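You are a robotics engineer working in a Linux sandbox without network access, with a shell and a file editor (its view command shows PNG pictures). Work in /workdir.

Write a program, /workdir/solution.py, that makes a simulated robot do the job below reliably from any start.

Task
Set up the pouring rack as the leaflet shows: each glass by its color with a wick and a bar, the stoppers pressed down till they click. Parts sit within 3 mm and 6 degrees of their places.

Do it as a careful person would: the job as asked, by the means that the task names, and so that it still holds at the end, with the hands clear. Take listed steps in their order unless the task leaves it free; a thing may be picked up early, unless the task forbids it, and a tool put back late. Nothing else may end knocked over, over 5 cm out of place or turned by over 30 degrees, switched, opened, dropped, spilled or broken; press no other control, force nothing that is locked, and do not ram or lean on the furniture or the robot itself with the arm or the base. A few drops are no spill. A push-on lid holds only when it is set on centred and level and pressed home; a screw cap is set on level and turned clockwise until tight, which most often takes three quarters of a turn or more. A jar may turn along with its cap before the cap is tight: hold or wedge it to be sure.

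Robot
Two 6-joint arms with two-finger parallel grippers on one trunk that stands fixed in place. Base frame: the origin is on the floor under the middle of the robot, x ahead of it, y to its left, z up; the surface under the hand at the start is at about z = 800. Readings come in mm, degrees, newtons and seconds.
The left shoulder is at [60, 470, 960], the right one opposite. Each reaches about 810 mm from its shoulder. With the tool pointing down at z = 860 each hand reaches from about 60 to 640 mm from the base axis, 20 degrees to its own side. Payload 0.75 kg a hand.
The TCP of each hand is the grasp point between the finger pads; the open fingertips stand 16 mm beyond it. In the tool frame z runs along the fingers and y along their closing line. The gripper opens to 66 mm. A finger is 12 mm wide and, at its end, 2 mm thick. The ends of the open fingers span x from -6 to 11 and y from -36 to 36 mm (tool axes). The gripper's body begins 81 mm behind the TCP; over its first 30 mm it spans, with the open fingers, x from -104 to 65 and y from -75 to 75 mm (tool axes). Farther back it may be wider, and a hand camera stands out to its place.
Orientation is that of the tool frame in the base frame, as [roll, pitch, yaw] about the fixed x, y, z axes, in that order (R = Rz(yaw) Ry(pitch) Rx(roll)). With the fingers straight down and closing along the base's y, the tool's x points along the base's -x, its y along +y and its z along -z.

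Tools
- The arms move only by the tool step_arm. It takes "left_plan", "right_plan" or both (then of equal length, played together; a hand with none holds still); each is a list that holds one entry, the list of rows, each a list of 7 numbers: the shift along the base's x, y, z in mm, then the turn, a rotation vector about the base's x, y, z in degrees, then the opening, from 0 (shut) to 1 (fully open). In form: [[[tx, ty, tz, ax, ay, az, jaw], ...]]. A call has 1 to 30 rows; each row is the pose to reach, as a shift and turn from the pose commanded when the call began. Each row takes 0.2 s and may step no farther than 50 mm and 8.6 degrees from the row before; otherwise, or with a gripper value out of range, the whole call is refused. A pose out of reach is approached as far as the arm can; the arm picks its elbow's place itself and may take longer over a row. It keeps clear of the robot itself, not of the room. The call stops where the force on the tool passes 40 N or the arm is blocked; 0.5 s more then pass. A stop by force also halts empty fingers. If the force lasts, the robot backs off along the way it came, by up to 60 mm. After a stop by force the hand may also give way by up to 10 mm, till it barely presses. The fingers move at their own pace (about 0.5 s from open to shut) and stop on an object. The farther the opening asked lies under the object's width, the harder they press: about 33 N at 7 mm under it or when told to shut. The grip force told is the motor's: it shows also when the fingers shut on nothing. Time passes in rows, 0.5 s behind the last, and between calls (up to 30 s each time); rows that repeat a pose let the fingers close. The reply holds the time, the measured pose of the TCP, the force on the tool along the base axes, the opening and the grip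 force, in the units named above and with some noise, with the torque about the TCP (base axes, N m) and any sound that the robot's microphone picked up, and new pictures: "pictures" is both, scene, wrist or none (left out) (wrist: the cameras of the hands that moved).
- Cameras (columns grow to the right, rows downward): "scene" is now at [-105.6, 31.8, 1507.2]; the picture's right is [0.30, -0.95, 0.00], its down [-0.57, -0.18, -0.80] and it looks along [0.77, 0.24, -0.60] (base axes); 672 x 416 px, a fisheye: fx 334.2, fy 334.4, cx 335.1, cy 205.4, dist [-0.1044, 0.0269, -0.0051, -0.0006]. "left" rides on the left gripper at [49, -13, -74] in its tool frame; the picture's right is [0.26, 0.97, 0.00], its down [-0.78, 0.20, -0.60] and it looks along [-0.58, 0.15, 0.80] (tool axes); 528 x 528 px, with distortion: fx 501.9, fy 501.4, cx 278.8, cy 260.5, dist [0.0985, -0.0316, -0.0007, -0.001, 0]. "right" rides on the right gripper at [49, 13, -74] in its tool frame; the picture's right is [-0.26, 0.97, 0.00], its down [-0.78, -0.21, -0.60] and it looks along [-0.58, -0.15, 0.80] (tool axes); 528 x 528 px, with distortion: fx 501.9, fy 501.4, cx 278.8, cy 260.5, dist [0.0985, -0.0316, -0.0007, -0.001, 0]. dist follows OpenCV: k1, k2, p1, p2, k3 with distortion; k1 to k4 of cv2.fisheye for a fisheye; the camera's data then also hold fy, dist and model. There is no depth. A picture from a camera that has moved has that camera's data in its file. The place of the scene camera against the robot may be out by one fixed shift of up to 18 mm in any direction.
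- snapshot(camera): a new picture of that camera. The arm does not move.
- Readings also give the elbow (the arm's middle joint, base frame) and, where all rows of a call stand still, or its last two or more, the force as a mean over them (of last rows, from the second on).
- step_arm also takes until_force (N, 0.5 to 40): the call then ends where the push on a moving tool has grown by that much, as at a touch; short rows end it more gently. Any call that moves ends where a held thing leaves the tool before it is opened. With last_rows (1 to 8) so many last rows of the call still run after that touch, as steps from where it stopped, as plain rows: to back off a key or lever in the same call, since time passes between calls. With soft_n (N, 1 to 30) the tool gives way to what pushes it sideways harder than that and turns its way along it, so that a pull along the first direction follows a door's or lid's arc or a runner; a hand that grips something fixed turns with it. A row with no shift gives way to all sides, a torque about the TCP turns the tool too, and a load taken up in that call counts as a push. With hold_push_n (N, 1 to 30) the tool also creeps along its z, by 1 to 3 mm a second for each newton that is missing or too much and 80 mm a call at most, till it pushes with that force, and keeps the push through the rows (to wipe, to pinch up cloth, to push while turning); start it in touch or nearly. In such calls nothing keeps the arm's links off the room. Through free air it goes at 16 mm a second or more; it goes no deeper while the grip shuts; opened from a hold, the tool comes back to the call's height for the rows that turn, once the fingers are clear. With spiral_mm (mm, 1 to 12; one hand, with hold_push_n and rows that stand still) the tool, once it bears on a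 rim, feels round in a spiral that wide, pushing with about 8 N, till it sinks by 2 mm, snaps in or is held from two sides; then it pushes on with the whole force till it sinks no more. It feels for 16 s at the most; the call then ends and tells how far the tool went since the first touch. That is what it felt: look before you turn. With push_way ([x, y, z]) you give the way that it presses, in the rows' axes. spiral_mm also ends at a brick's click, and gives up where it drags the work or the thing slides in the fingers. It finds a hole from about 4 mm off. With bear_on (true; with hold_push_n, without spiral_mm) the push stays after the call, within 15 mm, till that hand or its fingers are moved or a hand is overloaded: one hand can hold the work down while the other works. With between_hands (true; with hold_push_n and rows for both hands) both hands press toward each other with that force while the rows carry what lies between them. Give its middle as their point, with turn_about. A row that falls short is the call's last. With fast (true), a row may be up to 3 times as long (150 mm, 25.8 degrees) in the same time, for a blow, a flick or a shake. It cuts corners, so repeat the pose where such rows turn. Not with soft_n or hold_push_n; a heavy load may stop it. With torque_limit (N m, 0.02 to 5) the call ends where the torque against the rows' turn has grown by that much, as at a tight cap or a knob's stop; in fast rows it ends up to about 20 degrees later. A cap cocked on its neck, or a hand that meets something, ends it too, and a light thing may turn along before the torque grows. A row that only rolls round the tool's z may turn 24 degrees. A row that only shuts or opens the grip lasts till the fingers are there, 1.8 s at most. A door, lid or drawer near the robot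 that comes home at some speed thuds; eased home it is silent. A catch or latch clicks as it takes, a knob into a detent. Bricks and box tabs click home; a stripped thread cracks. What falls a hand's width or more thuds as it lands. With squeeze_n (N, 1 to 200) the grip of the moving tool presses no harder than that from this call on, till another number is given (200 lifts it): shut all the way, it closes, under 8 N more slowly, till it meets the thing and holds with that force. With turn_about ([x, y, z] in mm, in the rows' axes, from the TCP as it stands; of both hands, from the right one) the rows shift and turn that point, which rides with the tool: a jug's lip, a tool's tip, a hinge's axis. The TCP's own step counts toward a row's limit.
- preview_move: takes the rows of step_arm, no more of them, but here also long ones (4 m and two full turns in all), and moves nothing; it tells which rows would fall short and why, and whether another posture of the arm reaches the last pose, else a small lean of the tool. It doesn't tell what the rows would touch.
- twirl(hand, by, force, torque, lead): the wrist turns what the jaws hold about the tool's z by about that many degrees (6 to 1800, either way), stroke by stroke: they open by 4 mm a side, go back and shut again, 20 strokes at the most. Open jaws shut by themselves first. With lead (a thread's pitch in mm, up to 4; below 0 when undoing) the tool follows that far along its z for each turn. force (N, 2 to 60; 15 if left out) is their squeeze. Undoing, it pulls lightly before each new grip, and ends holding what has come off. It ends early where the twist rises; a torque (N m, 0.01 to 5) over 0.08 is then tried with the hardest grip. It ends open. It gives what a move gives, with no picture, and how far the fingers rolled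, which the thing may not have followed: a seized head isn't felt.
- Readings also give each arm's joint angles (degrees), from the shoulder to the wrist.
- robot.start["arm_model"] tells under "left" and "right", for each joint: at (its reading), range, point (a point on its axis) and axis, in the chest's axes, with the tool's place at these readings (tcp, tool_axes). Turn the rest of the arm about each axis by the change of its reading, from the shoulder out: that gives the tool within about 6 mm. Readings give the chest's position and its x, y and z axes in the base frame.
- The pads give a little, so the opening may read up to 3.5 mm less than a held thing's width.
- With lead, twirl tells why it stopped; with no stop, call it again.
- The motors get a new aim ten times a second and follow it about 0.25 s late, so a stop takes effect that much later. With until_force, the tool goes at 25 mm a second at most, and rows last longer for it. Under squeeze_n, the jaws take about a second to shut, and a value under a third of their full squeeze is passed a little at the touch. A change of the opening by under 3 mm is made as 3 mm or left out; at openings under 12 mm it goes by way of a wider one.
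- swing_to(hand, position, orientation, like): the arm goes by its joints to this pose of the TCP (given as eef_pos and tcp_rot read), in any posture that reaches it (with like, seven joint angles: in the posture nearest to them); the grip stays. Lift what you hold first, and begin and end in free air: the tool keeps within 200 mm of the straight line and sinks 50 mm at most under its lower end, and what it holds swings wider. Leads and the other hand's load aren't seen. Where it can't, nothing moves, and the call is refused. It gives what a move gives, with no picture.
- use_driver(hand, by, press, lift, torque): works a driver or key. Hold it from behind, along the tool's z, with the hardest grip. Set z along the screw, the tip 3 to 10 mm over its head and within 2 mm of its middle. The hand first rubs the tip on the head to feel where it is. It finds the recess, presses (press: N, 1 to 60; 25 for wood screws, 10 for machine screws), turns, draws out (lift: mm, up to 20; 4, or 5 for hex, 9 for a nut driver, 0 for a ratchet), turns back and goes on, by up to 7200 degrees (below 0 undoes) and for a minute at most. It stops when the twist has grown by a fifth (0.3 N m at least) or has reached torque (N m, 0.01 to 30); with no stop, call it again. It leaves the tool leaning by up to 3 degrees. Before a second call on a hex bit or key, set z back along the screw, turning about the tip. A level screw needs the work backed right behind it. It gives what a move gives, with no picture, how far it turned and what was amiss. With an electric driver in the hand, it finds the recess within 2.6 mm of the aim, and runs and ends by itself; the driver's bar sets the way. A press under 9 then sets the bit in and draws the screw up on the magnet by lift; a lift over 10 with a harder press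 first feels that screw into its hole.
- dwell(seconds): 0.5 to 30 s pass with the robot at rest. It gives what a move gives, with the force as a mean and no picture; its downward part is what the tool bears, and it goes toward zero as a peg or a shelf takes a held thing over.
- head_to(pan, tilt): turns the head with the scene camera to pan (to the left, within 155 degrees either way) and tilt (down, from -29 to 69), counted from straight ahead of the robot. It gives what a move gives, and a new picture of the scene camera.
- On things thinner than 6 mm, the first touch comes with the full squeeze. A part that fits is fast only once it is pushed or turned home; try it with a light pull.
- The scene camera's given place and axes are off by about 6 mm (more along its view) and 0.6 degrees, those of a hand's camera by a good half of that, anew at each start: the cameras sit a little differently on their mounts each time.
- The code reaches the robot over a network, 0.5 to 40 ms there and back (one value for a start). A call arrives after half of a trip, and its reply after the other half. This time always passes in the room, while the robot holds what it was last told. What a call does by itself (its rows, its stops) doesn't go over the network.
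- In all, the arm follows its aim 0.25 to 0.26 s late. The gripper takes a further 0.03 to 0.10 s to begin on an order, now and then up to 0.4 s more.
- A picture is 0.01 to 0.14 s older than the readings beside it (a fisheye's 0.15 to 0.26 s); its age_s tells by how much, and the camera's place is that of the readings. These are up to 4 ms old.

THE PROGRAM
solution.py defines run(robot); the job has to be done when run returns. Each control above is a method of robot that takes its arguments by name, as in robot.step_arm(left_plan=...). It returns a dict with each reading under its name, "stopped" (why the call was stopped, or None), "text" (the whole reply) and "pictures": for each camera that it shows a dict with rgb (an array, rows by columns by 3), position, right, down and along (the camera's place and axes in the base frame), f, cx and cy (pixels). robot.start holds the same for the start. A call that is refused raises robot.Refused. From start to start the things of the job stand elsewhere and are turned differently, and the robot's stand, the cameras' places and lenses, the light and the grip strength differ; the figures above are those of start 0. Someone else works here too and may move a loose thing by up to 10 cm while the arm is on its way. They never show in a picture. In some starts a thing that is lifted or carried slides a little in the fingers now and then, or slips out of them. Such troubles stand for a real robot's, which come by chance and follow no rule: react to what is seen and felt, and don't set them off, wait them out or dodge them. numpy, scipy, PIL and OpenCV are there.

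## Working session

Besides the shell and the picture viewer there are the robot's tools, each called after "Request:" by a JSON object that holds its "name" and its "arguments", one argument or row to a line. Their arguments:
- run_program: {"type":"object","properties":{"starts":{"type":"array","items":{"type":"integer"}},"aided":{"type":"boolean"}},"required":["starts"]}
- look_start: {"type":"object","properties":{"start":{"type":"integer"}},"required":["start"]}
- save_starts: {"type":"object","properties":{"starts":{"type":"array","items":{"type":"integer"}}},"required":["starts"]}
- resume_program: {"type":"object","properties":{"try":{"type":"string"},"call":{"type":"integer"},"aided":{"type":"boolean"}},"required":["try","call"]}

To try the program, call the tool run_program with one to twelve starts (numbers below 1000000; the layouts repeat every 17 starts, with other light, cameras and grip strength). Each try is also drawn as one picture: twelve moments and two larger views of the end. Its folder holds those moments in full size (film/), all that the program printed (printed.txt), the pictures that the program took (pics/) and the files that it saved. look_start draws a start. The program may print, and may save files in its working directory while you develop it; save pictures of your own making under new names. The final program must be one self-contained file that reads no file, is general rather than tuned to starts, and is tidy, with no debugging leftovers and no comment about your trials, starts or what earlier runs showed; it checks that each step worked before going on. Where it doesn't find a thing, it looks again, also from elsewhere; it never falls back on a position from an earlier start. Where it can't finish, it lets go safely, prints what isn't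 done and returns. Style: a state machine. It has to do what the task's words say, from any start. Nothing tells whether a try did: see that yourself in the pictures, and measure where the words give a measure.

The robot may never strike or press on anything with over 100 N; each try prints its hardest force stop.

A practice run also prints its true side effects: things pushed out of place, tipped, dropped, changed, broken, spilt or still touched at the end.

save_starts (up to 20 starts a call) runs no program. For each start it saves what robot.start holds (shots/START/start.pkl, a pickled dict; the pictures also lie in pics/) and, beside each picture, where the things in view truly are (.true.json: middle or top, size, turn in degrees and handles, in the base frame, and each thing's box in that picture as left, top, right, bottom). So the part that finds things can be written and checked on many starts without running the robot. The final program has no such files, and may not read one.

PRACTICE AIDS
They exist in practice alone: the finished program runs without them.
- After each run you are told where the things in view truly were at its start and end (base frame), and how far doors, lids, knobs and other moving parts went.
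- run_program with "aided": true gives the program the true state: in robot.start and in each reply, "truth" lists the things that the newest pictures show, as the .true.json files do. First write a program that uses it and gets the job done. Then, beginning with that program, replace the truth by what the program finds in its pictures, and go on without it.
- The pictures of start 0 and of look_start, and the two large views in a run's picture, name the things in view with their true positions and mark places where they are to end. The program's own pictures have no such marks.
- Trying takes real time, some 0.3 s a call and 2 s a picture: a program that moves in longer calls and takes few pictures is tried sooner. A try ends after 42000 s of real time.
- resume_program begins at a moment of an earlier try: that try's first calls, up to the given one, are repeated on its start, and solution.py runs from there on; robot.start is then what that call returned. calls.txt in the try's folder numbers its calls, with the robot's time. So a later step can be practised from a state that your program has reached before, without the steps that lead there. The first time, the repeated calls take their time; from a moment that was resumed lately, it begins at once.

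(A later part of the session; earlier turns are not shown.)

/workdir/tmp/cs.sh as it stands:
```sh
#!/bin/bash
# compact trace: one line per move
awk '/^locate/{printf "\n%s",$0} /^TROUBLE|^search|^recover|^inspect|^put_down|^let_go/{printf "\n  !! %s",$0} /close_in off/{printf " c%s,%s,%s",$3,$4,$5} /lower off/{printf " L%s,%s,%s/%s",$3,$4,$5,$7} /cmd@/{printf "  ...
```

Request:
{"name": "run_program", "arguments": {
  "starts": [19,20,22,24,25,26,27,28,29,31,32,33],
  "aided": true
}}

```text
start 19: the program ran to its end; ended at 1268 s after 845 calls; force stops 0; side effects: none; picture: runs/021_start19/film.png
truly, at the start (base frame, mm): pouring rack middle [367.0, 32.0, 814.0], turned -89.0 degrees; pink votive glass middle [430.0, 205.0, 841.0], turned -84.0 degrees; votive wick middle [310.0, 427.0, 857.0], turned -84.0 degrees; wick bar middle [386.0, -128.0, 814.0], turned -1.0 degrees; teal votive glass middle [432.0, 478.0, 841.0], turned -38.0 degrees; votive wick middle [318.0, 350.0, 857.0], turned -84.0 degrees; wick bar middle [435.0, -223.0, 814.0], turned -83.0 degrees; yellow votive glass middle [421.0, 283.0, 841.0], turned -84.0 degrees; votive wick middle [327.0, 272.0, 857.0], turned -84.0 degrees; wick bar middle [395.0, -306.0, 814.0], turned -7.0 degrees; purple votive glass middle [442.0, 366.0, 841.0], turned 30.0 degrees; votive wick middle [335.0, 195.0, 857.0], turned -84.0 degrees; wick bar middle [420.0, -384.0, 814.0], turned 8.0 degrees; scent marker middle [373.0, -248.0, 857.0], turned 37.0 degrees; wick stopper middle [324.0, -206.0, 815.0], turned 18.0 degrees; wick stopper middle [286.0, -424.0, 815.0], turned 13.0 degrees
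truly, at the end (base frame, mm): pouring rack middle [367.0, 32.0, 814.0], turned -89.0 degrees; pink votive glass middle [415.0, 80.0, 849.0], turned -133.0 degrees; wick bar middle [318.0, 80.0, 882.0], turned -89.0 degrees; teal votive glass middle [414.0, -16.0, 849.0], turned 135.0 degrees; wick bar middle [414.0, 81.0, 882.0], turned -89.0 degrees; yellow votive glass middle [319.0, 79.0, 849.0], turned -126.0 degrees; votive wick middle [414.0, 81.0, 871.0], turned 30.0 degrees; wick bar middle [414.0, -15.0, 882.0], turned -89.0 degrees; purple votive glass middle [320.0, -17.0, 849.0], turned 105.0 degrees; votive wick middle [318.0, 80.0, 871.0], turned 50.0 degrees; wick bar middle [319.0, -16.0, 882.0], turned 90.0 degrees; scent marker middle [367.0, 32.0, 865.0], turned -90.0 degrees; glass board middle [372.0, 317.0, 804.0], turned -84.0 degrees; bar board middle [370.0, -289.0, 810.0], turned -86.0 degrees; rubber stamp middle [550.0, 330.0, 834.0], turned -90.0 degrees; paper creaser middle [574.0, 415.0, 803.0], turned -86.0 degrees
carry: the left arm stopped: stopped in row 4 (left hand): the held thing left the tool; the commanded pose is now the measured one
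The rack is set up.
calls 846 cpu 68

start 20: the program ran to its end; ended at 1297 s after 838 calls; force stops 0; side effects: none; picture: runs/021_start20/film.png
truly, at the start (base frame, mm): pouring rack middle [374.0, 25.0, 814.0], turned -87.0 degrees; pink votive glass middle [480.0, 199.0, 841.0], turned 107.0 degrees; votive wick middle [323.0, 426.0, 857.0], turned -88.0 degrees; wick bar middle [418.0, -123.0, 811.0], turned 124.0 degrees; teal votive glass middle [449.0, 442.0, 841.0], turned 109.0 degrees; votive wick middle [326.0, 348.0, 857.0], turned -88.0 degrees; wick bar middle [425.0, -205.0, 814.0], turned 0.0 degrees; yellow votive glass middle [424.0, 275.0, 841.0], turned -88.0 degrees; votive wick middle [329.0, 270.0, 857.0], turned -88.0 degrees; wick bar middle [425.0, -265.0, 814.0], turned 0.0 degrees; purple votive glass middle [452.0, 362.0, 841.0], turned -91.0 degrees; votive wick middle [333.0, 193.0, 857.0], turned -88.0 degrees; wick bar middle [453.0, -343.0, 814.0], turned -168.0 degrees; scent marker middle [352.0, -158.0, 857.0], turned 132.0 degrees; wick stopper middle [322.0, -116.0, 815.0], turned -90.0 degrees; wick stopper middle [289.0, -200.0, 815.0], turned 86.0 degrees
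truly, at the end (base frame, mm): pouring rack middle [374.0, 25.0, 814.0], turned -87.0 degrees; pink votive glass middle [419.0, 76.0, 849.0], turned 4.0 degrees; wick bar middle [419.0, 77.0, 882.0], turned 92.0 degrees; teal votive glass middle [424.0, -21.0, 849.0], turned 83.0 degrees; wick bar middle [328.0, -26.0, 882.0], turned -87.0 degrees; yellow votive glass middle [324.0, 71.0, 849.0], turned 48.0 degrees; wick bar middle [425.0, -20.0, 882.0], turned 92.0 degrees; purple votive glass middle [328.0, -26.0, 849.0], turned 32.0 degrees; votive wick middle [323.0, 71.0, 871.0], turned -146.0 degrees; wick bar middle [323.0, 71.0, 882.0], turned -87.0 degrees; scent marker middle [375.0, 24.0, 865.0], turned 93.0 degrees; glass board middle [378.0, 312.0, 804.0], turned -88.0 degrees; bar board middle [380.0, -270.0, 810.0], turned -90.0 degrees; rubber stamp middle [550.0, 330.0, 834.0], turned -90.0 degrees
verify: the bar of the yellow seat is off by 2.6 mm and 1.3 degrees
The rack is set up.
calls 839 cpu 64

start 22: the program ran to its end; ended at 1583 s after 985 calls; force stops 0; side effects: none; picture: runs/021_start22/film.png
truly, at the start (base frame, mm): pouring rack middle [430.0, 20.0, 814.0], turned -90.0 degrees; pink votive glass middle [513.0, 178.0, 841.0], turned -47.0 degrees; wick bar middle [460.0, -176.0, 814.0], turned -9.0 degrees; teal votive glass middle [486.0, 447.0, 841.0], turned -152.0 degrees; wick bar middle [453.0, -221.0, 814.0], turned -172.0 degrees; yellow votive glass middle [462.0, 280.0, 841.0], turned 151.0 degrees; votive wick middle [380.0, 271.0, 857.0], turned -87.0 degrees; wick bar middle [479.0, -293.0, 814.0], turned -3.0 degrees; purple votive glass middle [470.0, 354.0, 841.0], turned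 -87.0 degrees; votive wick middle [384.0, 193.0, 857.0], turned -87.0 degrees; wick bar middle [474.0, -367.0, 814.0], turned 163.0 degrees; scent marker middle [484.0, -106.0, 849.0], turned 124.0 degrees; wick stopper middle [335.0, -226.0, 815.0], turned 131.0 degrees; wick stopper middle [366.0, -304.0, 815.0], turned -140.0 degrees; wick stopper middle [376.0, -391.0, 815.0], turned -137.0 degrees; bar board middle [434.0, -296.0, 810.0], turned -93.0 degrees
truly, at the end (base frame, mm): pouring rack middle [430.0, 20.0, 814.0], turned -90.0 degrees; pink votive glass middle [478.0, 68.0, 849.0], turned -47.0 degrees; wick bar middle [478.0, 69.0, 882.0], turned 90.0 degrees; teal votive glass middle [478.0, -27.0, 849.0], turned 29.0 degrees; votive wick middle [381.0, -28.0, 871.0], turned 138.0 degrees; wick bar middle [478.0, -26.0, 882.0], turned -90.0 degrees; yellow votive glass middle [382.0, 69.0, 849.0], turned 93.0 degrees; wick bar middle [382.0, -27.0, 882.0], turned 90.0 degrees; purple votive glass middle [381.0, -28.0, 849.0], turned 123.0 degrees; votive wick middle [382.0, 69.0, 871.0], turned 35.0 degrees; wick bar middle [382.0, 70.0, 882.0], turned -90.0 degrees; scent marker middle [431.0, 20.0, 865.0], turned 91.0 degrees; glass board middle [428.0, 313.0, 804.0], turned -87.0 degrees; bar board middle [434.0, -296.0, 810.0], turned -93.0 degrees
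seat: the marker stops 10 mm above its place
seat: the marker stops 10 mm above its place
seat: the marker stops 9 mm above its place
The rack is set up.
calls 986 cpu 80

start 24: the program ran to its end; ended at 1644 s after 1038 calls; force stops 0; side effects: none; picture: runs/021_start24/film.png
truly, at the start (base frame, mm): pouring rack middle [435.0, -131.0, 814.0], turned -91.0 degrees; pink votive glass middle [519.0, 66.0, 841.0], turned 165.0 degrees; votive wick middle [358.0, 313.0, 857.0], turned -84.0 degrees; wick bar middle [475.0, -295.0, 814.0], turned 0.0 degrees; teal votive glass middle [436.0, 325.0, 841.0], turned 56.0 degrees; votive wick middle [366.0, 235.0, 857.0], turned -84.0 degrees; wick bar middle [475.0, -355.0, 814.0], turned 0.0 degrees; yellow votive glass middle [456.0, 147.0, 841.0], turned 170.0 degrees; votive wick middle [375.0, 158.0, 857.0], turned -84.0 degrees; wick bar middle [457.0, -440.0, 814.0], turned 73.0 degrees; purple votive glass middle [460.0, 246.0, 841.0], turned -84.0 degrees; votive wick middle [383.0, 80.0, 857.0], turned -84.0 degrees; wick bar middle [533.0, -515.0, 811.0], turned -77.0 degrees; scent marker middle [414.0, -549.0, 857.0], turned -127.0 degrees; wick stopper middle [357.0, -248.0, 807.0], turned -169.0 degrees; wick stopper middle [399.0, -361.0, 815.0], turned 57.0 degrees
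truly, at the end (base frame, mm): pouring rack middle [435.0, -130.0, 814.0], turned -91.0 degrees; pink votive glass middle [483.0, -83.0, 849.0], turned 119.0 degrees; wick bar middle [384.0, -175.0, 882.0], turned -89.0 degrees; teal votive glass middle [483.0, -180.0, 849.0], turned 149.0 degrees; votive wick middle [384.0, -176.0, 872.0], turned 155.0 degrees; wick bar middle [483.0, -180.0, 882.0], turned 88.0 degrees; yellow votive glass middle [389.0, -82.0, 849.0], turned -147.0 degrees; wick bar middle [484.0, -82.0, 882.0], turned -91.0 degrees; purple votive glass middle [385.0, -176.0, 849.0], turned -21.0 degrees; wick bar middle [388.0, -81.0, 882.0], turned 88.0 degrees; scent marker middle [435.0, -130.0, 865.0], turned -91.0 degrees; bar board middle [429.0, -420.0, 810.0], turned -90.0 degrees; glass board middle [420.0, 202.0, 804.0], turned -84.0 degrees
seat: the right arm stopped: stopped in row 3 (right hand): it sank and bears again, or is held from two sides; the commanded pose is now the measured one
seat: the right arm stopped: stopped in row 3 (right hand): it sank and bears again, or is held from two sides; the commanded pose is now the measured one
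seat: the right arm stopped: stopped in row 3 (right hand): it sank and bears again, or is held from two sides; the commanded pose is now the measured one
The rack is set up.
calls 1039 cpu 84

start 25: the program ran to its end; ended at 1366 s after 856 calls; force stops 0; side effects: none; picture: runs/021_start25/film.png
truly, at the start (base frame, mm): pouring rack middle [393.0, -27.0, 814.0], turned -88.0 degrees; pink votive glass middle [430.0, 122.0, 841.0], turned -93.0 degrees; votive wick middle [323.0, 381.0, 857.0], turned -94.0 degrees; wick bar middle [430.0, -183.0, 814.0], turned -52.0 degrees; teal votive glass middle [412.0, 431.0, 838.0], turned -149.0 degrees; votive wick middle [318.0, 303.0, 857.0], turned -94.0 degrees; wick bar middle [408.0, -255.0, 814.0], turned 3.0 degrees; yellow votive glass middle [386.0, 230.0, 841.0], turned -93.0 degrees; votive wick middle [313.0, 226.0, 857.0], turned -94.0 degrees; wick bar middle [411.0, -315.0, 814.0], turned 3.0 degrees; purple votive glass middle [413.0, 297.0, 841.0], turned -94.0 degrees; votive wick middle [308.0, 148.0, 857.0], turned -94.0 degrees; wick bar middle [414.0, -375.0, 814.0], turned 3.0 degrees; scent marker middle [460.0, -420.0, 857.0], turned 55.0 degrees; wick stopper middle [341.0, -178.0, 815.0], turned -90.0 degrees; wick stopper middle [335.0, -326.0, 815.0], turned -43.0 degrees
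truly, at the end (base frame, mm): pouring rack middle [394.0, -27.0, 814.0], turned -88.0 degrees; pink votive glass middle [441.0, 22.0, 849.0], turned -77.0 degrees; votive wick middle [348.0, -78.0, 871.0], turned 117.0 degrees; wick bar middle [348.0, -77.0, 882.0], turned -88.0 degrees; teal votive glass middle [444.0, -74.0, 849.0], turned 40.0 degrees; wick bar middle [441.0, 23.0, 882.0], turned 92.0 degrees; yellow votive glass middle [343.0, 18.0, 849.0], turned -166.0 degrees; votive wick middle [344.0, 19.0, 871.0], turned 177.0 degrees; wick bar middle [343.0, 19.0, 882.0], turned 93.0 degrees; purple votive glass middle [348.0, -77.0, 849.0], turned 59.0 degrees; wick bar middle [444.0, -73.0, 882.0], turned 92.0 degrees; scent marker middle [456.0, -332.0, 815.0], turned 60.0 degrees; wick stopper middle [443.0, -74.0, 896.0], turned -139.0 degrees; bar board middle [366.0, -322.0, 810.0], turned -87.0 degrees; glass board middle [365.0, 261.0, 804.0], turned -94.0 degrees
seat: the right arm stopped: stopped in row 3 (right hand): it sank and bears again, or is held from two sides; the commanded pose is now the measured one
seat: the marker stops 8 mm above its place
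seat: the marker stops 8 mm above its place
Not done: marker
calls 857 cpu 79

start 26: the program ran to its end; ended at 1558 s after 993 calls; force stops 0; side effects: none; picture: runs/021_start26/film.png
truly, at the start (base frame, mm): pouring rack middle [429.0, -88.0, 814.0], turned -87.0 degrees; pink votive glass middle [507.0, 66.0, 841.0], turned -61.0 degrees; votive wick middle [361.0, 329.0, 857.0], turned -89.0 degrees; wick bar middle [452.0, -243.0, 814.0], turned 19.0 degrees; teal votive glass middle [479.0, 373.0, 841.0], turned 31.0 degrees; votive wick middle [362.0, 251.0, 857.0], turned -89.0 degrees; wick bar middle [475.0, -305.0, 814.0], turned 0.0 degrees; yellow votive glass middle [445.0, 179.0, 841.0], turned 87.0 degrees; votive wick middle [363.0, 173.0, 857.0], turned -89.0 degrees; wick bar middle [475.0, -365.0, 814.0], turned 0.0 degrees; purple votive glass middle [491.0, 288.0, 841.0], turned 168.0 degrees; votive wick middle [364.0, 95.0, 857.0], turned -89.0 degrees; wick bar middle [486.0, -437.0, 814.0], turned -167.0 degrees; scent marker middle [523.0, -244.0, 857.0], turned 156.0 degrees; wick stopper middle [357.0, -282.0, 815.0], turned -81.0 degrees; wick stopper middle [403.0, -304.0, 815.0], turned -67.0 degrees
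truly, at the end (base frame, mm): pouring rack middle [429.0, -88.0, 814.0], turned -87.0 degrees; pink votive glass middle [475.0, -38.0, 849.0], turned -59.0 degrees; votive wick middle [377.0, -42.0, 871.0], turned 136.0 degrees; wick bar middle [377.0, -42.0, 882.0], turned 93.0 degrees; teal votive glass middle [480.0, -134.0, 849.0], turned 139.0 degrees; wick bar middle [475.0, -37.0, 882.0], turned 92.0 degrees; yellow votive glass middle [378.0, -42.0, 849.0], turned 105.0 degrees; wick bar middle [479.0, -132.0, 882.0], turned 93.0 degrees; purple votive glass middle [384.0, -138.0, 849.0], turned 36.0 degrees; wick bar middle [384.0, -138.0, 882.0], turned -87.0 degrees; scent marker middle [428.0, -88.0, 866.0], turned -87.0 degrees; wick stopper middle [377.0, -42.0, 896.0], turned 84.0 degrees; bar board middle [430.0, -370.0, 810.0], turned -90.0 degrees; glass board middle [412.0, 213.0, 804.0], turned -89.0 degrees
pick: the fingers shut to 0.0 mm on the wick
seat: the right arm stopped: stopped in row 3 (right hand): it sank and bears again, or is held from two sides; the commanded pose is now the measured one
The rack is set up.
calls 994 cpu 90

start 27: the program ran to its end; ended at 1490 s after 952 calls; force stops 0; side effects: none; picture: runs/021_start27/film.png
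truly, at the start (base frame, mm): pouring rack middle [434.0, -18.0, 814.0], turned -86.0 degrees; pink votive glass middle [433.0, 167.0, 841.0], turned -102.0 degrees; votive wick middle [375.0, 412.0, 857.0], turned -94.0 degrees; wick bar middle [515.0, -202.0, 814.0], turned -125.0 degrees; teal votive glass middle [517.0, 414.0, 841.0], turned -154.0 degrees; votive wick middle [369.0, 335.0, 857.0], turned -94.0 degrees; wick bar middle [475.0, -255.0, 814.0], turned 0.0 degrees; yellow votive glass middle [489.0, 257.0, 841.0], turned -12.0 degrees; votive wick middle [363.0, 257.0, 857.0], turned -94.0 degrees; wick bar middle [475.0, -315.0, 814.0], turned 0.0 degrees; purple votive glass middle [464.0, 327.0, 841.0], turned -94.0 degrees; votive wick middle [358.0, 179.0, 857.0], turned -94.0 degrees; wick bar middle [511.0, -365.0, 814.0], turned -31.0 degrees; scent marker middle [446.0, -185.0, 857.0], turned -96.0 degrees; wick stopper middle [358.0, -148.0, 807.0], turned 90.0 degrees; wick stopper middle [391.0, -245.0, 815.0], turned 42.0 degrees
truly, at the end (base frame, mm): pouring rack middle [434.0, -18.0, 814.0], turned -86.0 degrees; pink votive glass middle [479.0, 34.0, 849.0], turned 141.0 degrees; wick bar middle [390.0, -69.0, 882.0], turned 94.0 degrees; teal votive glass middle [484.0, -63.0, 849.0], turned -178.0 degrees; votive wick middle [391.0, -69.0, 871.0], turned 118.0 degrees; wick bar middle [484.0, -62.0, 882.0], turned 94.0 degrees; yellow votive glass middle [383.0, 28.0, 849.0], turned 98.0 degrees; wick bar middle [382.0, 27.0, 882.0], turned 94.0 degrees; purple votive glass middle [390.0, -69.0, 849.0], turned 105.0 degrees; wick bar middle [478.0, 34.0, 882.0], turned 94.0 degrees; scent marker middle [434.0, -18.0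, 865.0], turned -86.0 degrees; wick stopper middle [391.0, -69.0, 896.0], turned 72.0 degrees; glass board middle [416.0, 292.0, 804.0], turned -94.0 degrees; bar board middle [430.0, -320.0, 810.0], turned -90.0 degrees
pick: the fingers shut to 0.0 mm on the stopper
The rack is set up.
calls 953 cpu 89

start 28: the program ran to its end; ended at 1430 s after 841 calls; force stops 0; side effects: none; picture: runs/021_start28/film.png
truly, at the start (base frame, mm): pouring rack middle [401.0, -38.0, 814.0], turned -93.0 degrees; pink votive glass middle [479.0, 115.0, 841.0], turned 13.0 degrees; votive wick middle [367.0, 358.0, 857.0], turned -86.0 degrees; wick bar middle [484.0, -201.0, 814.0], turned -1.0 degrees; teal votive glass middle [433.0, 393.0, 841.0], turned -17.0 degrees; votive wick middle [372.0, 281.0, 857.0], turned -86.0 degrees; wick bar middle [458.0, -279.0, 814.0], turned -8.0 degrees; yellow votive glass middle [473.0, 210.0, 841.0], turned -86.0 degrees; votive wick middle [378.0, 203.0, 857.0], turned -86.0 degrees; wick bar middle [482.0, -321.0, 814.0], turned -1.0 degrees; purple votive glass middle [461.0, 281.0, 841.0], turned -76.0 degrees; votive wick middle [384.0, 125.0, 857.0], turned -86.0 degrees; wick bar middle [480.0, -381.0, 814.0], turned -1.0 degrees; scent marker middle [321.0, -271.0, 849.0], turned 126.0 degrees; wick stopper middle [345.0, -222.0, 815.0], turned 70.0 degrees; wick stopper middle [320.0, -317.0, 807.0], turned -169.0 degrees
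truly, at the end (base frame, mm): pouring rack middle [401.0, -38.0, 814.0], turned -93.0 degrees; pink votive glass middle [450.0, 8.0, 849.0], turned 56.0 degrees; votive wick middle [352.0, -84.0, 871.0], turned 122.0 degrees; wick bar middle [353.0, -84.0, 882.0], turned 87.0 degrees; teal votive glass middle [446.0, -89.0, 849.0], turned 131.0 degrees; votive wick middle [355.0, 13.0, 871.0], turned 174.0 degrees; wick bar middle [450.0, 7.0, 882.0], turned -93.0 degrees; yellow votive glass middle [356.0, 13.0, 849.0], turned 17.0 degrees; wick bar middle [356.0, 14.0, 882.0], turned 88.0 degrees; purple votive glass middle [352.0, -83.0, 849.0], turned 87.0 degrees; wick bar middle [446.0, -88.0, 882.0], turned 87.0 degrees; scent marker middle [321.0, -271.0, 849.0], turned 126.0 degrees; wick stopper middle [320.0, -317.0, 807.0], turned -169.0 degrees; bar board middle [436.0, -325.0, 810.0], turned -91.0 degrees; glass board middle [425.0, 246.0, 804.0], turned -86.0 degrees
Not done: stopper of the pink seat, marker
calls 842 cpu 118

start 29: the program ran to its end; ended at 1616 s after 1035 calls; force stops 1, the hardest at 40 N; side effects: none; picture: runs/021_start29/film.png
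truly, at the start (base frame, mm): pouring rack middle [443.0, -32.0, 814.0], turned -88.0 degrees; pink votive glass middle [518.0, 152.0, 841.0], turned -116.0 degrees; votive wick middle [364.0, 381.0, 857.0], turned -86.0 degrees; wick bar middle [447.0, -168.0, 814.0], turned 18.0 degrees; teal votive glass middle [477.0, 419.0, 841.0], turned -48.0 degrees; votive wick middle [369.0, 303.0, 857.0], turned -86.0 degrees; wick bar middle [454.0, -270.0, 814.0], turned -149.0 degrees; yellow votive glass middle [469.0, 231.0, 841.0], turned -86.0 degrees; votive wick middle [375.0, 225.0, 857.0], turned -86.0 degrees; wick bar middle [475.0, -315.0, 814.0], turned 0.0 degrees; purple votive glass middle [464.0, 309.0, 841.0], turned -86.0 degrees; votive wick middle [380.0, 147.0, 857.0], turned -86.0 degrees; wick bar middle [479.0, -408.0, 814.0], turned -172.0 degrees; scent marker middle [413.0, -444.0, 857.0], turned -1.0 degrees; wick stopper middle [375.0, -203.0, 815.0], turned -90.0 degrees; wick stopper middle [315.0, -234.0, 807.0], turned 19.0 degrees
truly, at the end (base frame, mm): pouring rack middle [442.0, -33.0, 814.0], turned -88.0 degrees; pink votive glass middle [488.0, 17.0, 849.0], turned -127.0 degrees; wick bar middle [489.0, 17.0, 882.0], turned 92.0 degrees; teal votive glass middle [493.0, -78.0, 849.0], turned 151.0 degrees; votive wick middle [391.0, 14.0, 871.0], turned 160.0 degrees; wick bar middle [392.0, 13.0, 882.0], turned 92.0 degrees; yellow votive glass middle [392.0, 13.0, 849.0], turned -113.0 degrees; votive wick middle [492.0, -78.0, 871.0], turned 97.0 degrees; wick bar middle [493.0, -77.0, 882.0], turned 93.0 degrees; purple votive glass middle [397.0, -82.0, 849.0], turned 93.0 degrees; votive wick middle [396.0,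 -82.0, 871.0], turned -64.0 degrees; wick bar middle [397.0, -81.0, 882.0], turned 92.0 degrees; scent marker middle [442.0, -33.0, 865.0], turned -88.0 degrees; bar board middle [430.0, -320.0, 810.0], turned -90.0 degrees; glass board middle [422.0, 267.0, 804.0], turned -86.0 degrees
seat: the teal glass stops 6 mm above its place
seat: the left arm stopped: stopped in row 3 (left hand): it sank and bears again, or is held from two sides; the commanded pose is now the measured one
seat: the left arm stopped: stopped in row 3 (left hand): it sank and bears again, or is held from two sides; the commanded pose is now the measured one
pick: the fingers shut to 0.0 mm on the stopper
pick: the fingers shut to 0.0 mm on the stopper
pick: the right arm stopped: stopped in row 4 (right hand): the force on the tool passed its limit at 40 N (the readings are from after the stop); the commanded pose is now the measured one
seat: the right arm stopped: stopped in row 3 (right hand): it sank and bears again, or is held from two sides; the commanded pose is now the measured one
verify: the marker is not seen in its place
The rack is set up.
calls 1036 cpu 88

start 31: the program ran to its end; ended at 1366 s after 868 calls; force stops 0; side effects: none; picture: runs/021_start31/film.png
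truly, at the start (base frame, mm): pouring rack middle [405.0, -25.0, 814.0], turned 7.0 degrees; pink votive glass middle [454.0, 146.0, 841.0], turned -89.0 degrees; votive wick middle [357.0, 379.0, 857.0], turned -89.0 degrees; wick bar middle [484.0, -178.0, 814.0], turned -13.0 degrees; teal votive glass middle [478.0, 436.0, 838.0], turned -85.0 degrees; votive wick middle [357.0, 301.0, 857.0], turned -89.0 degrees; wick bar middle [479.0, -257.0, 814.0], turned -1.0 degrees; yellow votive glass middle [453.0, 224.0, 841.0], turned -89.0 degrees; votive wick middle [358.0, 223.0, 857.0], turned -89.0 degrees; wick bar middle [493.0, -322.0, 814.0], turned -157.0 degrees; purple votive glass middle [452.0, 302.0, 841.0], turned -89.0 degrees; votive wick middle [359.0, 145.0, 857.0], turned -89.0 degrees; wick bar middle [454.0, -394.0, 814.0], turned 148.0 degrees; scent marker middle [423.0, -223.0, 857.0], turned 98.0 degrees; wick stopper middle [351.0, -211.0, 815.0], turned 23.0 degrees; wick stopper middle [385.0, -251.0, 815.0], turned -71.0 degrees
truly, at the end (base frame, mm): pouring rack middle [406.0, -25.0, 814.0], turned 7.0 degrees; pink votive glass middle [352.0, 17.0, 849.0], turned -128.0 degrees; votive wick middle [364.0, -78.0, 871.0], turned 78.0 degrees; wick bar middle [459.0, -66.0, 882.0], turned -173.0 degrees; teal votive glass middle [447.0, 29.0, 849.0], turned 147.0 degrees; wick bar middle [364.0, -78.0, 882.0], turned -174.0 degrees; yellow votive glass middle [364.0, -78.0, 849.0], turned 98.0 degrees; votive wick middle [352.0, 18.0, 871.0], turned -172.0 degrees; wick bar middle [353.0, 18.0, 882.0], turned -173.0 degrees; purple votive glass middle [459.0, -67.0, 849.0], turned 98.0 degrees; wick bar middle [448.0, 30.0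, 882.0], turned -173.0 degrees; scent marker middle [405.0, -25.0, 865.0], turned 7.0 degrees; bar board middle [433.0, -321.0, 810.0], turned -91.0 degrees; glass board middle [408.0, 263.0, 804.0], turned -89.0 degrees
seat: the right arm stopped: stopped in row 3 (right hand): it sank and bears again, or is held from two sides; the commanded pose is now the measured one
The rack is set up.
calls 869 cpu 67

start 32: the program ran to its end; ended at 1326 s after 865 calls; force stops 0; side effects: none; picture: runs/021_start32/film.png
truly, at the start (base frame, mm): pouring rack middle [430.0, -30.0, 814.0], turned -90.0 degrees; pink votive glass middle [492.0, 130.0, 841.0], turned -155.0 degrees; votive wick middle [361.0, 388.0, 857.0], turned -90.0 degrees; wick bar middle [482.0, -170.0, 811.0], turned 144.0 degrees; teal votive glass middle [456.0, 389.0, 841.0], turned -90.0 degrees; votive wick middle [362.0, 310.0, 857.0], turned -90.0 degrees; wick bar middle [475.0, -255.0, 814.0], turned 0.0 degrees; yellow votive glass middle [509.0, 239.0, 841.0], turned 6.0 degrees; votive wick middle [363.0, 232.0, 857.0], turned -90.0 degrees; wick bar middle [509.0, -323.0, 814.0], turned -149.0 degrees; purple votive glass middle [430.0, 263.0, 841.0], turned 2.0 degrees; votive wick middle [363.0, 154.0, 857.0], turned -90.0 degrees; wick bar middle [475.0, -375.0, 814.0], turned 0.0 degrees; scent marker middle [409.0, -182.0, 857.0], turned -36.0 degrees; wick stopper middle [402.0, -230.0, 815.0], turned -67.0 degrees; wick stopper middle [317.0, -333.0, 807.0], turned -90.0 degrees
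truly, at the end (base frame, mm): pouring rack middle [430.0, -30.0, 814.0], turned -90.0 degrees; pink votive glass middle [478.0, 18.0, 849.0], turned -110.0 degrees; votive wick middle [381.0, -78.0, 871.0], turned 77.0 degrees; wick bar middle [384.0, 18.0, 882.0], turned 90.0 degrees; teal votive glass middle [477.0, -77.0, 849.0], turned 75.0 degrees; wick bar middle [381.0, -78.0, 882.0], turned 90.0 degrees; yellow votive glass middle [383.0, 18.0, 849.0], turned 108.0 degrees; votive wick middle [477.0, -77.0, 871.0], turned 88.0 degrees; wick bar middle [479.0, 18.0, 882.0], turned -90.0 degrees; purple votive glass middle [381.0, -79.0, 849.0], turned 136.0 degrees; votive wick middle [384.0, 17.0, 871.0], turned -164.0 degrees; wick bar middle [476.0, -77.0, 882.0], turned 91.0 degrees; scent marker middle [430.0, -29.0, 865.0], turned -90.0 degrees; bar board middle [430.0, -320.0, 810.0], turned -90.0 degrees; glass board middle [412.0, 272.0, 804.0], turned -90.0 degrees
seat: the left arm stopped: stopped in row 3 (left hand): it sank and bears again, or is held from two sides; the commanded pose is now the measured one
The rack is set up.
calls 866 cpu 80

start 33: the program ran to its end; ended at 1258 s after 815 calls; force stops 1, the hardest at 49 N; side effects: none; picture: runs/021_start33/film.png
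truly, at the start (base frame, mm): pouring rack middle [380.0, -80.0, 814.0], turned -90.0 degrees; pink votive glass middle [429.0, 66.0, 841.0], turned 111.0 degrees; votive wick middle [317.0, 321.0, 857.0], turned -86.0 degrees; wick bar middle [423.0, -261.0, 814.0], turned 109.0 degrees; teal votive glass middle [386.0, 381.0, 838.0], turned -88.0 degrees; votive wick middle [322.0, 243.0, 857.0], turned -86.0 degrees; wick bar middle [439.0, -325.0, 811.0], turned -4.0 degrees; yellow votive glass middle [422.0, 172.0, 841.0], turned -86.0 degrees; votive wick middle [327.0, 165.0, 857.0], turned -86.0 degrees; wick bar middle [405.0, -370.0, 814.0], turned -1.0 degrees; purple votive glass middle [395.0, 273.0, 841.0], turned 173.0 degrees; votive wick middle [332.0, 88.0, 857.0], turned -86.0 degrees; wick bar middle [404.0, -430.0, 814.0], turned -1.0 degrees; scent marker middle [336.0, -370.0, 857.0], turned 13.0 degrees; wick stopper middle [284.0, -200.0, 807.0], turned -23.0 degrees; wick stopper middle [270.0, -318.0, 815.0], turned -79.0 degrees
truly, at the end (base frame, mm): pouring rack middle [380.0, -80.0, 814.0], turned -90.0 degrees; pink votive glass middle [428.0, -33.0, 849.0], turned 111.0 degrees; wick bar middle [429.0, -128.0, 882.0], turned 90.0 degrees; teal votive glass middle [428.0, -128.0, 849.0], turned 87.0 degrees; wick bar middle [428.0, -32.0, 882.0], turned 90.0 degrees; yellow votive glass middle [332.0, -33.0, 849.0], turned 79.0 degrees; votive wick middle [332.0, -128.0, 872.0], turned 146.0 degrees; wick bar middle [332.0, -33.0, 882.0], turned 90.0 degrees; purple votive glass middle [332.0, -128.0, 849.0], turned -7.0 degrees; wick bar middle [333.0, -128.0, 882.0], turned -90.0 degrees; scent marker middle [337.0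, -313.0, 814.0], turned -3.0 degrees; bar board middle [359.0, -375.0, 810.0], turned -91.0 degrees; glass board middle [375.0, 208.0, 804.0], turned -86.0 degrees; leaflet middle [604.0, -363.0, 933.0], turned -89.0 degrees
pick: the right arm stopped: stopped in row 4 (right hand): the force on the tool passed its limit at 49 N (the readings are from after the stop); the commanded pose is now the measured one
Not done: marker
calls 816 cpu 83
```

```bash
cd /workdir
cp -r src tmp/src_021; for s in 19 20 22 24 25 26 27 28 29 31 32 33; do echo == $s; bash tmp/cs.sh runs/021_start$s | grep -B1 -A2 "TROUBLE" | grep -v '^--' | grep -v '!! recover@[0-9]*$' | sed 's/the commanded pose.*//; s/stopped in row . ([a-z]* hand)//; s/it sank and bears.*/SANK/; s/the [a-z]* arm stopped: //' | cut -c1-200; done
```

```text
== 19
@101 teal glass left lean 12 to glass c0.5,0.7,0.1
  !! TROUBLE carry 117 : the held thing left the tool; 
  !! search@119
== 20
@508 bar right lean 24 tilt 2.0 to bar c-0.2,1.1,0.5 c0.5,0.0,-0.1 L1.2,-0.3,-0.0/0.1 c-0.4,1.2,-0.4 L0.0,-1.3,-2.2/0.5 V0.85/0.78:1.0,2.1,1.2,1.1,-0.1,-0.7
  !! TROUBLE verify 555 the bar is off by 2.6 mm and 1.3 degrees
@556 bar left lean 24 to bar c-0.2,-0.3,0.2 c0.4,-0.3,0.3 L1.2,-0.1,0.2/-0.1 c0.5,-0.1,0.0 L-0.7,-0.4,-0.8/1.3 V0.82/0.79:0.5,0.6,0.0,-0.0,-2.7,0.0
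== 22
@859 marker right lean 24 to marker c-0.8,-0.4,0.4 c-0.4,-0.1,-0.6 L-1.4,-1.7,-9.7/5.9 spiral9.39
  !! TROUBLE seat 891 the marker stops 10 mm above its place
  !! recover@891 c-1.0,-0.2,-0.5 L-1.4,-0.6,-9.6/4.9 spiral9.21
  !! TROUBLE seat 908 the marker stops 10 mm above its place
  !! recover@908 c1.0,-0.3,-1.0 L-2.1,-5.3,-11.2/9.9 spiral9.51
  !! TROUBLE seat 926 the marker stops 9 mm above its place
  !! put_down@927 c0.4,-0.2,0.0 L0.7,-0.4,-0.0/-0.1
== 24
@920 marker right lean 0 to marker c-0.5,0.3,-0.0 c-0.4,0.2,0.2 L-0.3,0.1,-8.9/7.5 spiral7.26
  !! TROUBLE seat 948 : SANK
  !! recover@948 c0.7,0.4,1.4 L-1.7,-1.8,-9.0/10.0 spiral8.28
  !! TROUBLE seat 963 : SANK
  !! recover@963 c0.2,0.8,-0.3 L-0.7,-0.2,-8.7/4.5 spiral7.81
  !! TROUBLE seat 978 : SANK
  !! put_down@979 c-1.1,-0.3,-0.8 L0.6,1.6,-0.1/-1.1
== 25
@759 marker right lean 0 to marker c-0.3,0.0,-0.4 c-0.9,-0.6,-0.0 L-1.6,-1.4,-10.9/7.6 spiral7.57
  !! TROUBLE seat 788 : SANK
  !! recover@788 c-0.3,-0.6,-0.4 L-0.9,-1.2,-8.8/5.8 spiral9.29
  !! TROUBLE seat 805 the marker stops 8 mm above its place
  !! recover@805 c-0.9,0.1,-0.7 c-0.2,0.2,-0.9 L-0.7,-1.2,-8.0/6.7 spiral9.18
  !! TROUBLE seat 828 the marker stops 8 mm above its place
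  !! put_down@829 c0.1,0.1,-0.0 L0.6,-0.0,-1.0/0.1
== 26
@430 wick left lean -90 tilt 88.0 to 330.  31. 818. c-0.1,0.3,0.2
  !! TROUBLE pick 444 the fingers shut to 0.0 mm on the wick
@446 wick left lean 90 tilt 88.0 to 330.  31. 818.
@937 marker right lean 0 to marker c1.2,-0.2,-0.6 c0.2,0.9,-0.2 L-1.9,-2.8,-10.6/8.9 spiral8.5
  !! TROUBLE seat 969 : SANK
  !! recover@969 c1.4,1.0,0.8 L-0.3,-1.2,-0.4/1.3 V0.87/0.85:-0.3,0.2,-0.9,1.1,0.4,0.3
== 27
@630 stopper right lean 24 to stopper c0.2,0.4,0.4
  !! TROUBLE pick 642 the fingers shut to 0.0 mm on the stopper
@644 stopper right lean 35 to stopper
== 28
== 29
@135 teal glass left lean 35 to glass c0.2,0.3,0.8 c-0.1,-1.1,1.4 L-1.9,1.7,-5.9/7.7 spiral8.16
  !! TROUBLE seat 168 the teal glass stops 6 mm above its place
  !! recover@168 c-0.1,-1.6,0.2 c0.4,0.8,-0.6 L0.1,0.7,-5.5/4.6 spiral6.95
  !! TROUBLE seat 189 : SANK
  !! recover@189 c0.7,-0.6,-0.1 L-0.7,-0.4,-0.2/0.6 V0.96/0.95:0.6,0.5,-0.1,0.1,-0.1,-0.0
@211 yellow glass left lean 12 to glass c-0.1,-0.6,0.5 c0.3,0.0,0.2 L0.1,0.0,-0.7/0.1 V0.91/0.90:-0.3,0.1,0.2,0.0,-0.1,0.0
@247 purple glass left lean 24 to glass c-0.2,0.2,-0.5 c-0.4,-0.5,0.5 L-2.0,0.6,-6.1/5.0 spiral8.14
  !! TROUBLE seat 276 : SANK
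  !! recover@276 c-0.5,0.1,0.3 L-0.3,-0.0,0.2/2.5 V0.95/0.92:0.8,0.7,-0.3,0.2,-0.3,-0.0
@301 wick left lean 24 to wick c0.0,-0.3,-1.1 c0.6,0.8,-0.5 L0.4,0.2,0.9/0.1 V0.86/0.81:-0.2,0.0,-0.2,-0.2,0.0,0.0
@703 stopper right lean 42 tilt 89.0 to stopper c-0.3,-0.7,0.3
  !! TROUBLE pick 716 the fingers shut to 0.0 mm on the stopper
@718 stopper right lean 35 to stopper c-0.5,-0.6,-0.1 c-0.1,0.0,1.6 L1.9,0.8,0.1/-0.0 c0.6,-0.2,0.6 L-0.2,-0.3,-2.1/1.1 snap19.11 V0.81/0.80:0.3,-0.1,0.5,0.1,0.6,0.0
@775 stopper right lean 42 tilt 89.0 to stopper c0.4,-0.3,0.1
  !! TROUBLE pick 787 the fingers shut to 0.0 mm on the stopper
@789 stopper right lean 52 tilt 90.0 to stopper
@807 stopper right lean 42 tilt 90.0 to stopper
  !! TROUBLE pick 818 : the force on the tool passed its limit at 40 N (the readings are from after the stop); 
@819 stopper right lean 52 tilt 89.0 to stopper c-0.8,0.1,-0.0 c-0.4,1.1,-0.2 L0.9,0.3,0.2/0.4 c-0.3,-0.1,-0.8 L-0.2,-0.7,-3.1/1.3 snap19.7 V0.77/0.69:-0.4,0.5,1.0,-0.2,0.5,0.0
@917 marker right lean 12 to marker c0.0,-0.2,-1.1 c-0.1,-0.2,0.2 L-1.5,-1.6,-10.2/5.1 spiral7.11
  !! TROUBLE seat 945 : SANK
  !! recover@945 c-1.5,0.3,1.0 c2.3,0.3,2.1 c-1.4,0.6,0.4 c0.6,0.2,-0.3 L-0.7,-1.2,-8.0/5.5 spiral9.31 V0.44/0.41:0.6,-1.2,0.2,1.8,1.5,-0.1
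  !! TROUBLE verify 985 the marker is not seen in its place
  !! search@986
== 31
@801 marker right lean 12 to marker c-0.8,0.6,0.6 c-0.2,-1.1,-2.4 L-1.0,-1.7,-10.8/7.1 spiral7.22
  !! TROUBLE seat 833 : SANK
  !! recover@833 c0.9,-0.5,0.9 c1.4,-0.4,-0.1 c-0.4,-0.3,-1.2 L0.1,0.3,-0.2/-0.1 V0.82/0.77:-0.2,-0.2,-1.1,0.1,-0.1,-0.1
== 32
@207 purple glass left lean 24 to glass c0.0,-0.6,0.0 c0.8,-0.7,0.5 L-1.1,1.0,-5.3/5.2 spiral7.45
  !! TROUBLE seat 236 : SANK
  !! recover@236 c-0.6,0.2,0.2 L1.0,0.8,-0.5/0.5 V0.96/0.93:-1.4,-0.9,-0.3,-0.0,-0.0,0.0
@258 wick left lean -15 to wick c0.0,0.6,-0.7 c0.5,-0.4,-0.1 L-0.7,0.6,-1.2/0.4 V0.79/0.78:-0.8,0.0,0.6,-0.2,-0.0,0.0
== 33
@434 bar right lean 12 to bar
  !! TROUBLE pick 445 : the force on the tool passed its limit at 49 N (the readings are from after the stop); 
@446 bar right lean 0 to bar c-0.3,-0.4,-0.1 c-0.8,-1.3,-0.2 L-0.6,-0.3,0.0/0.1 c0.0,0.7,0.3 L-0.3,-0.3,-2.0/0.2 V0.86/0.77:0.4,0.3,0.2,-0.2,-1.0,0.0
```

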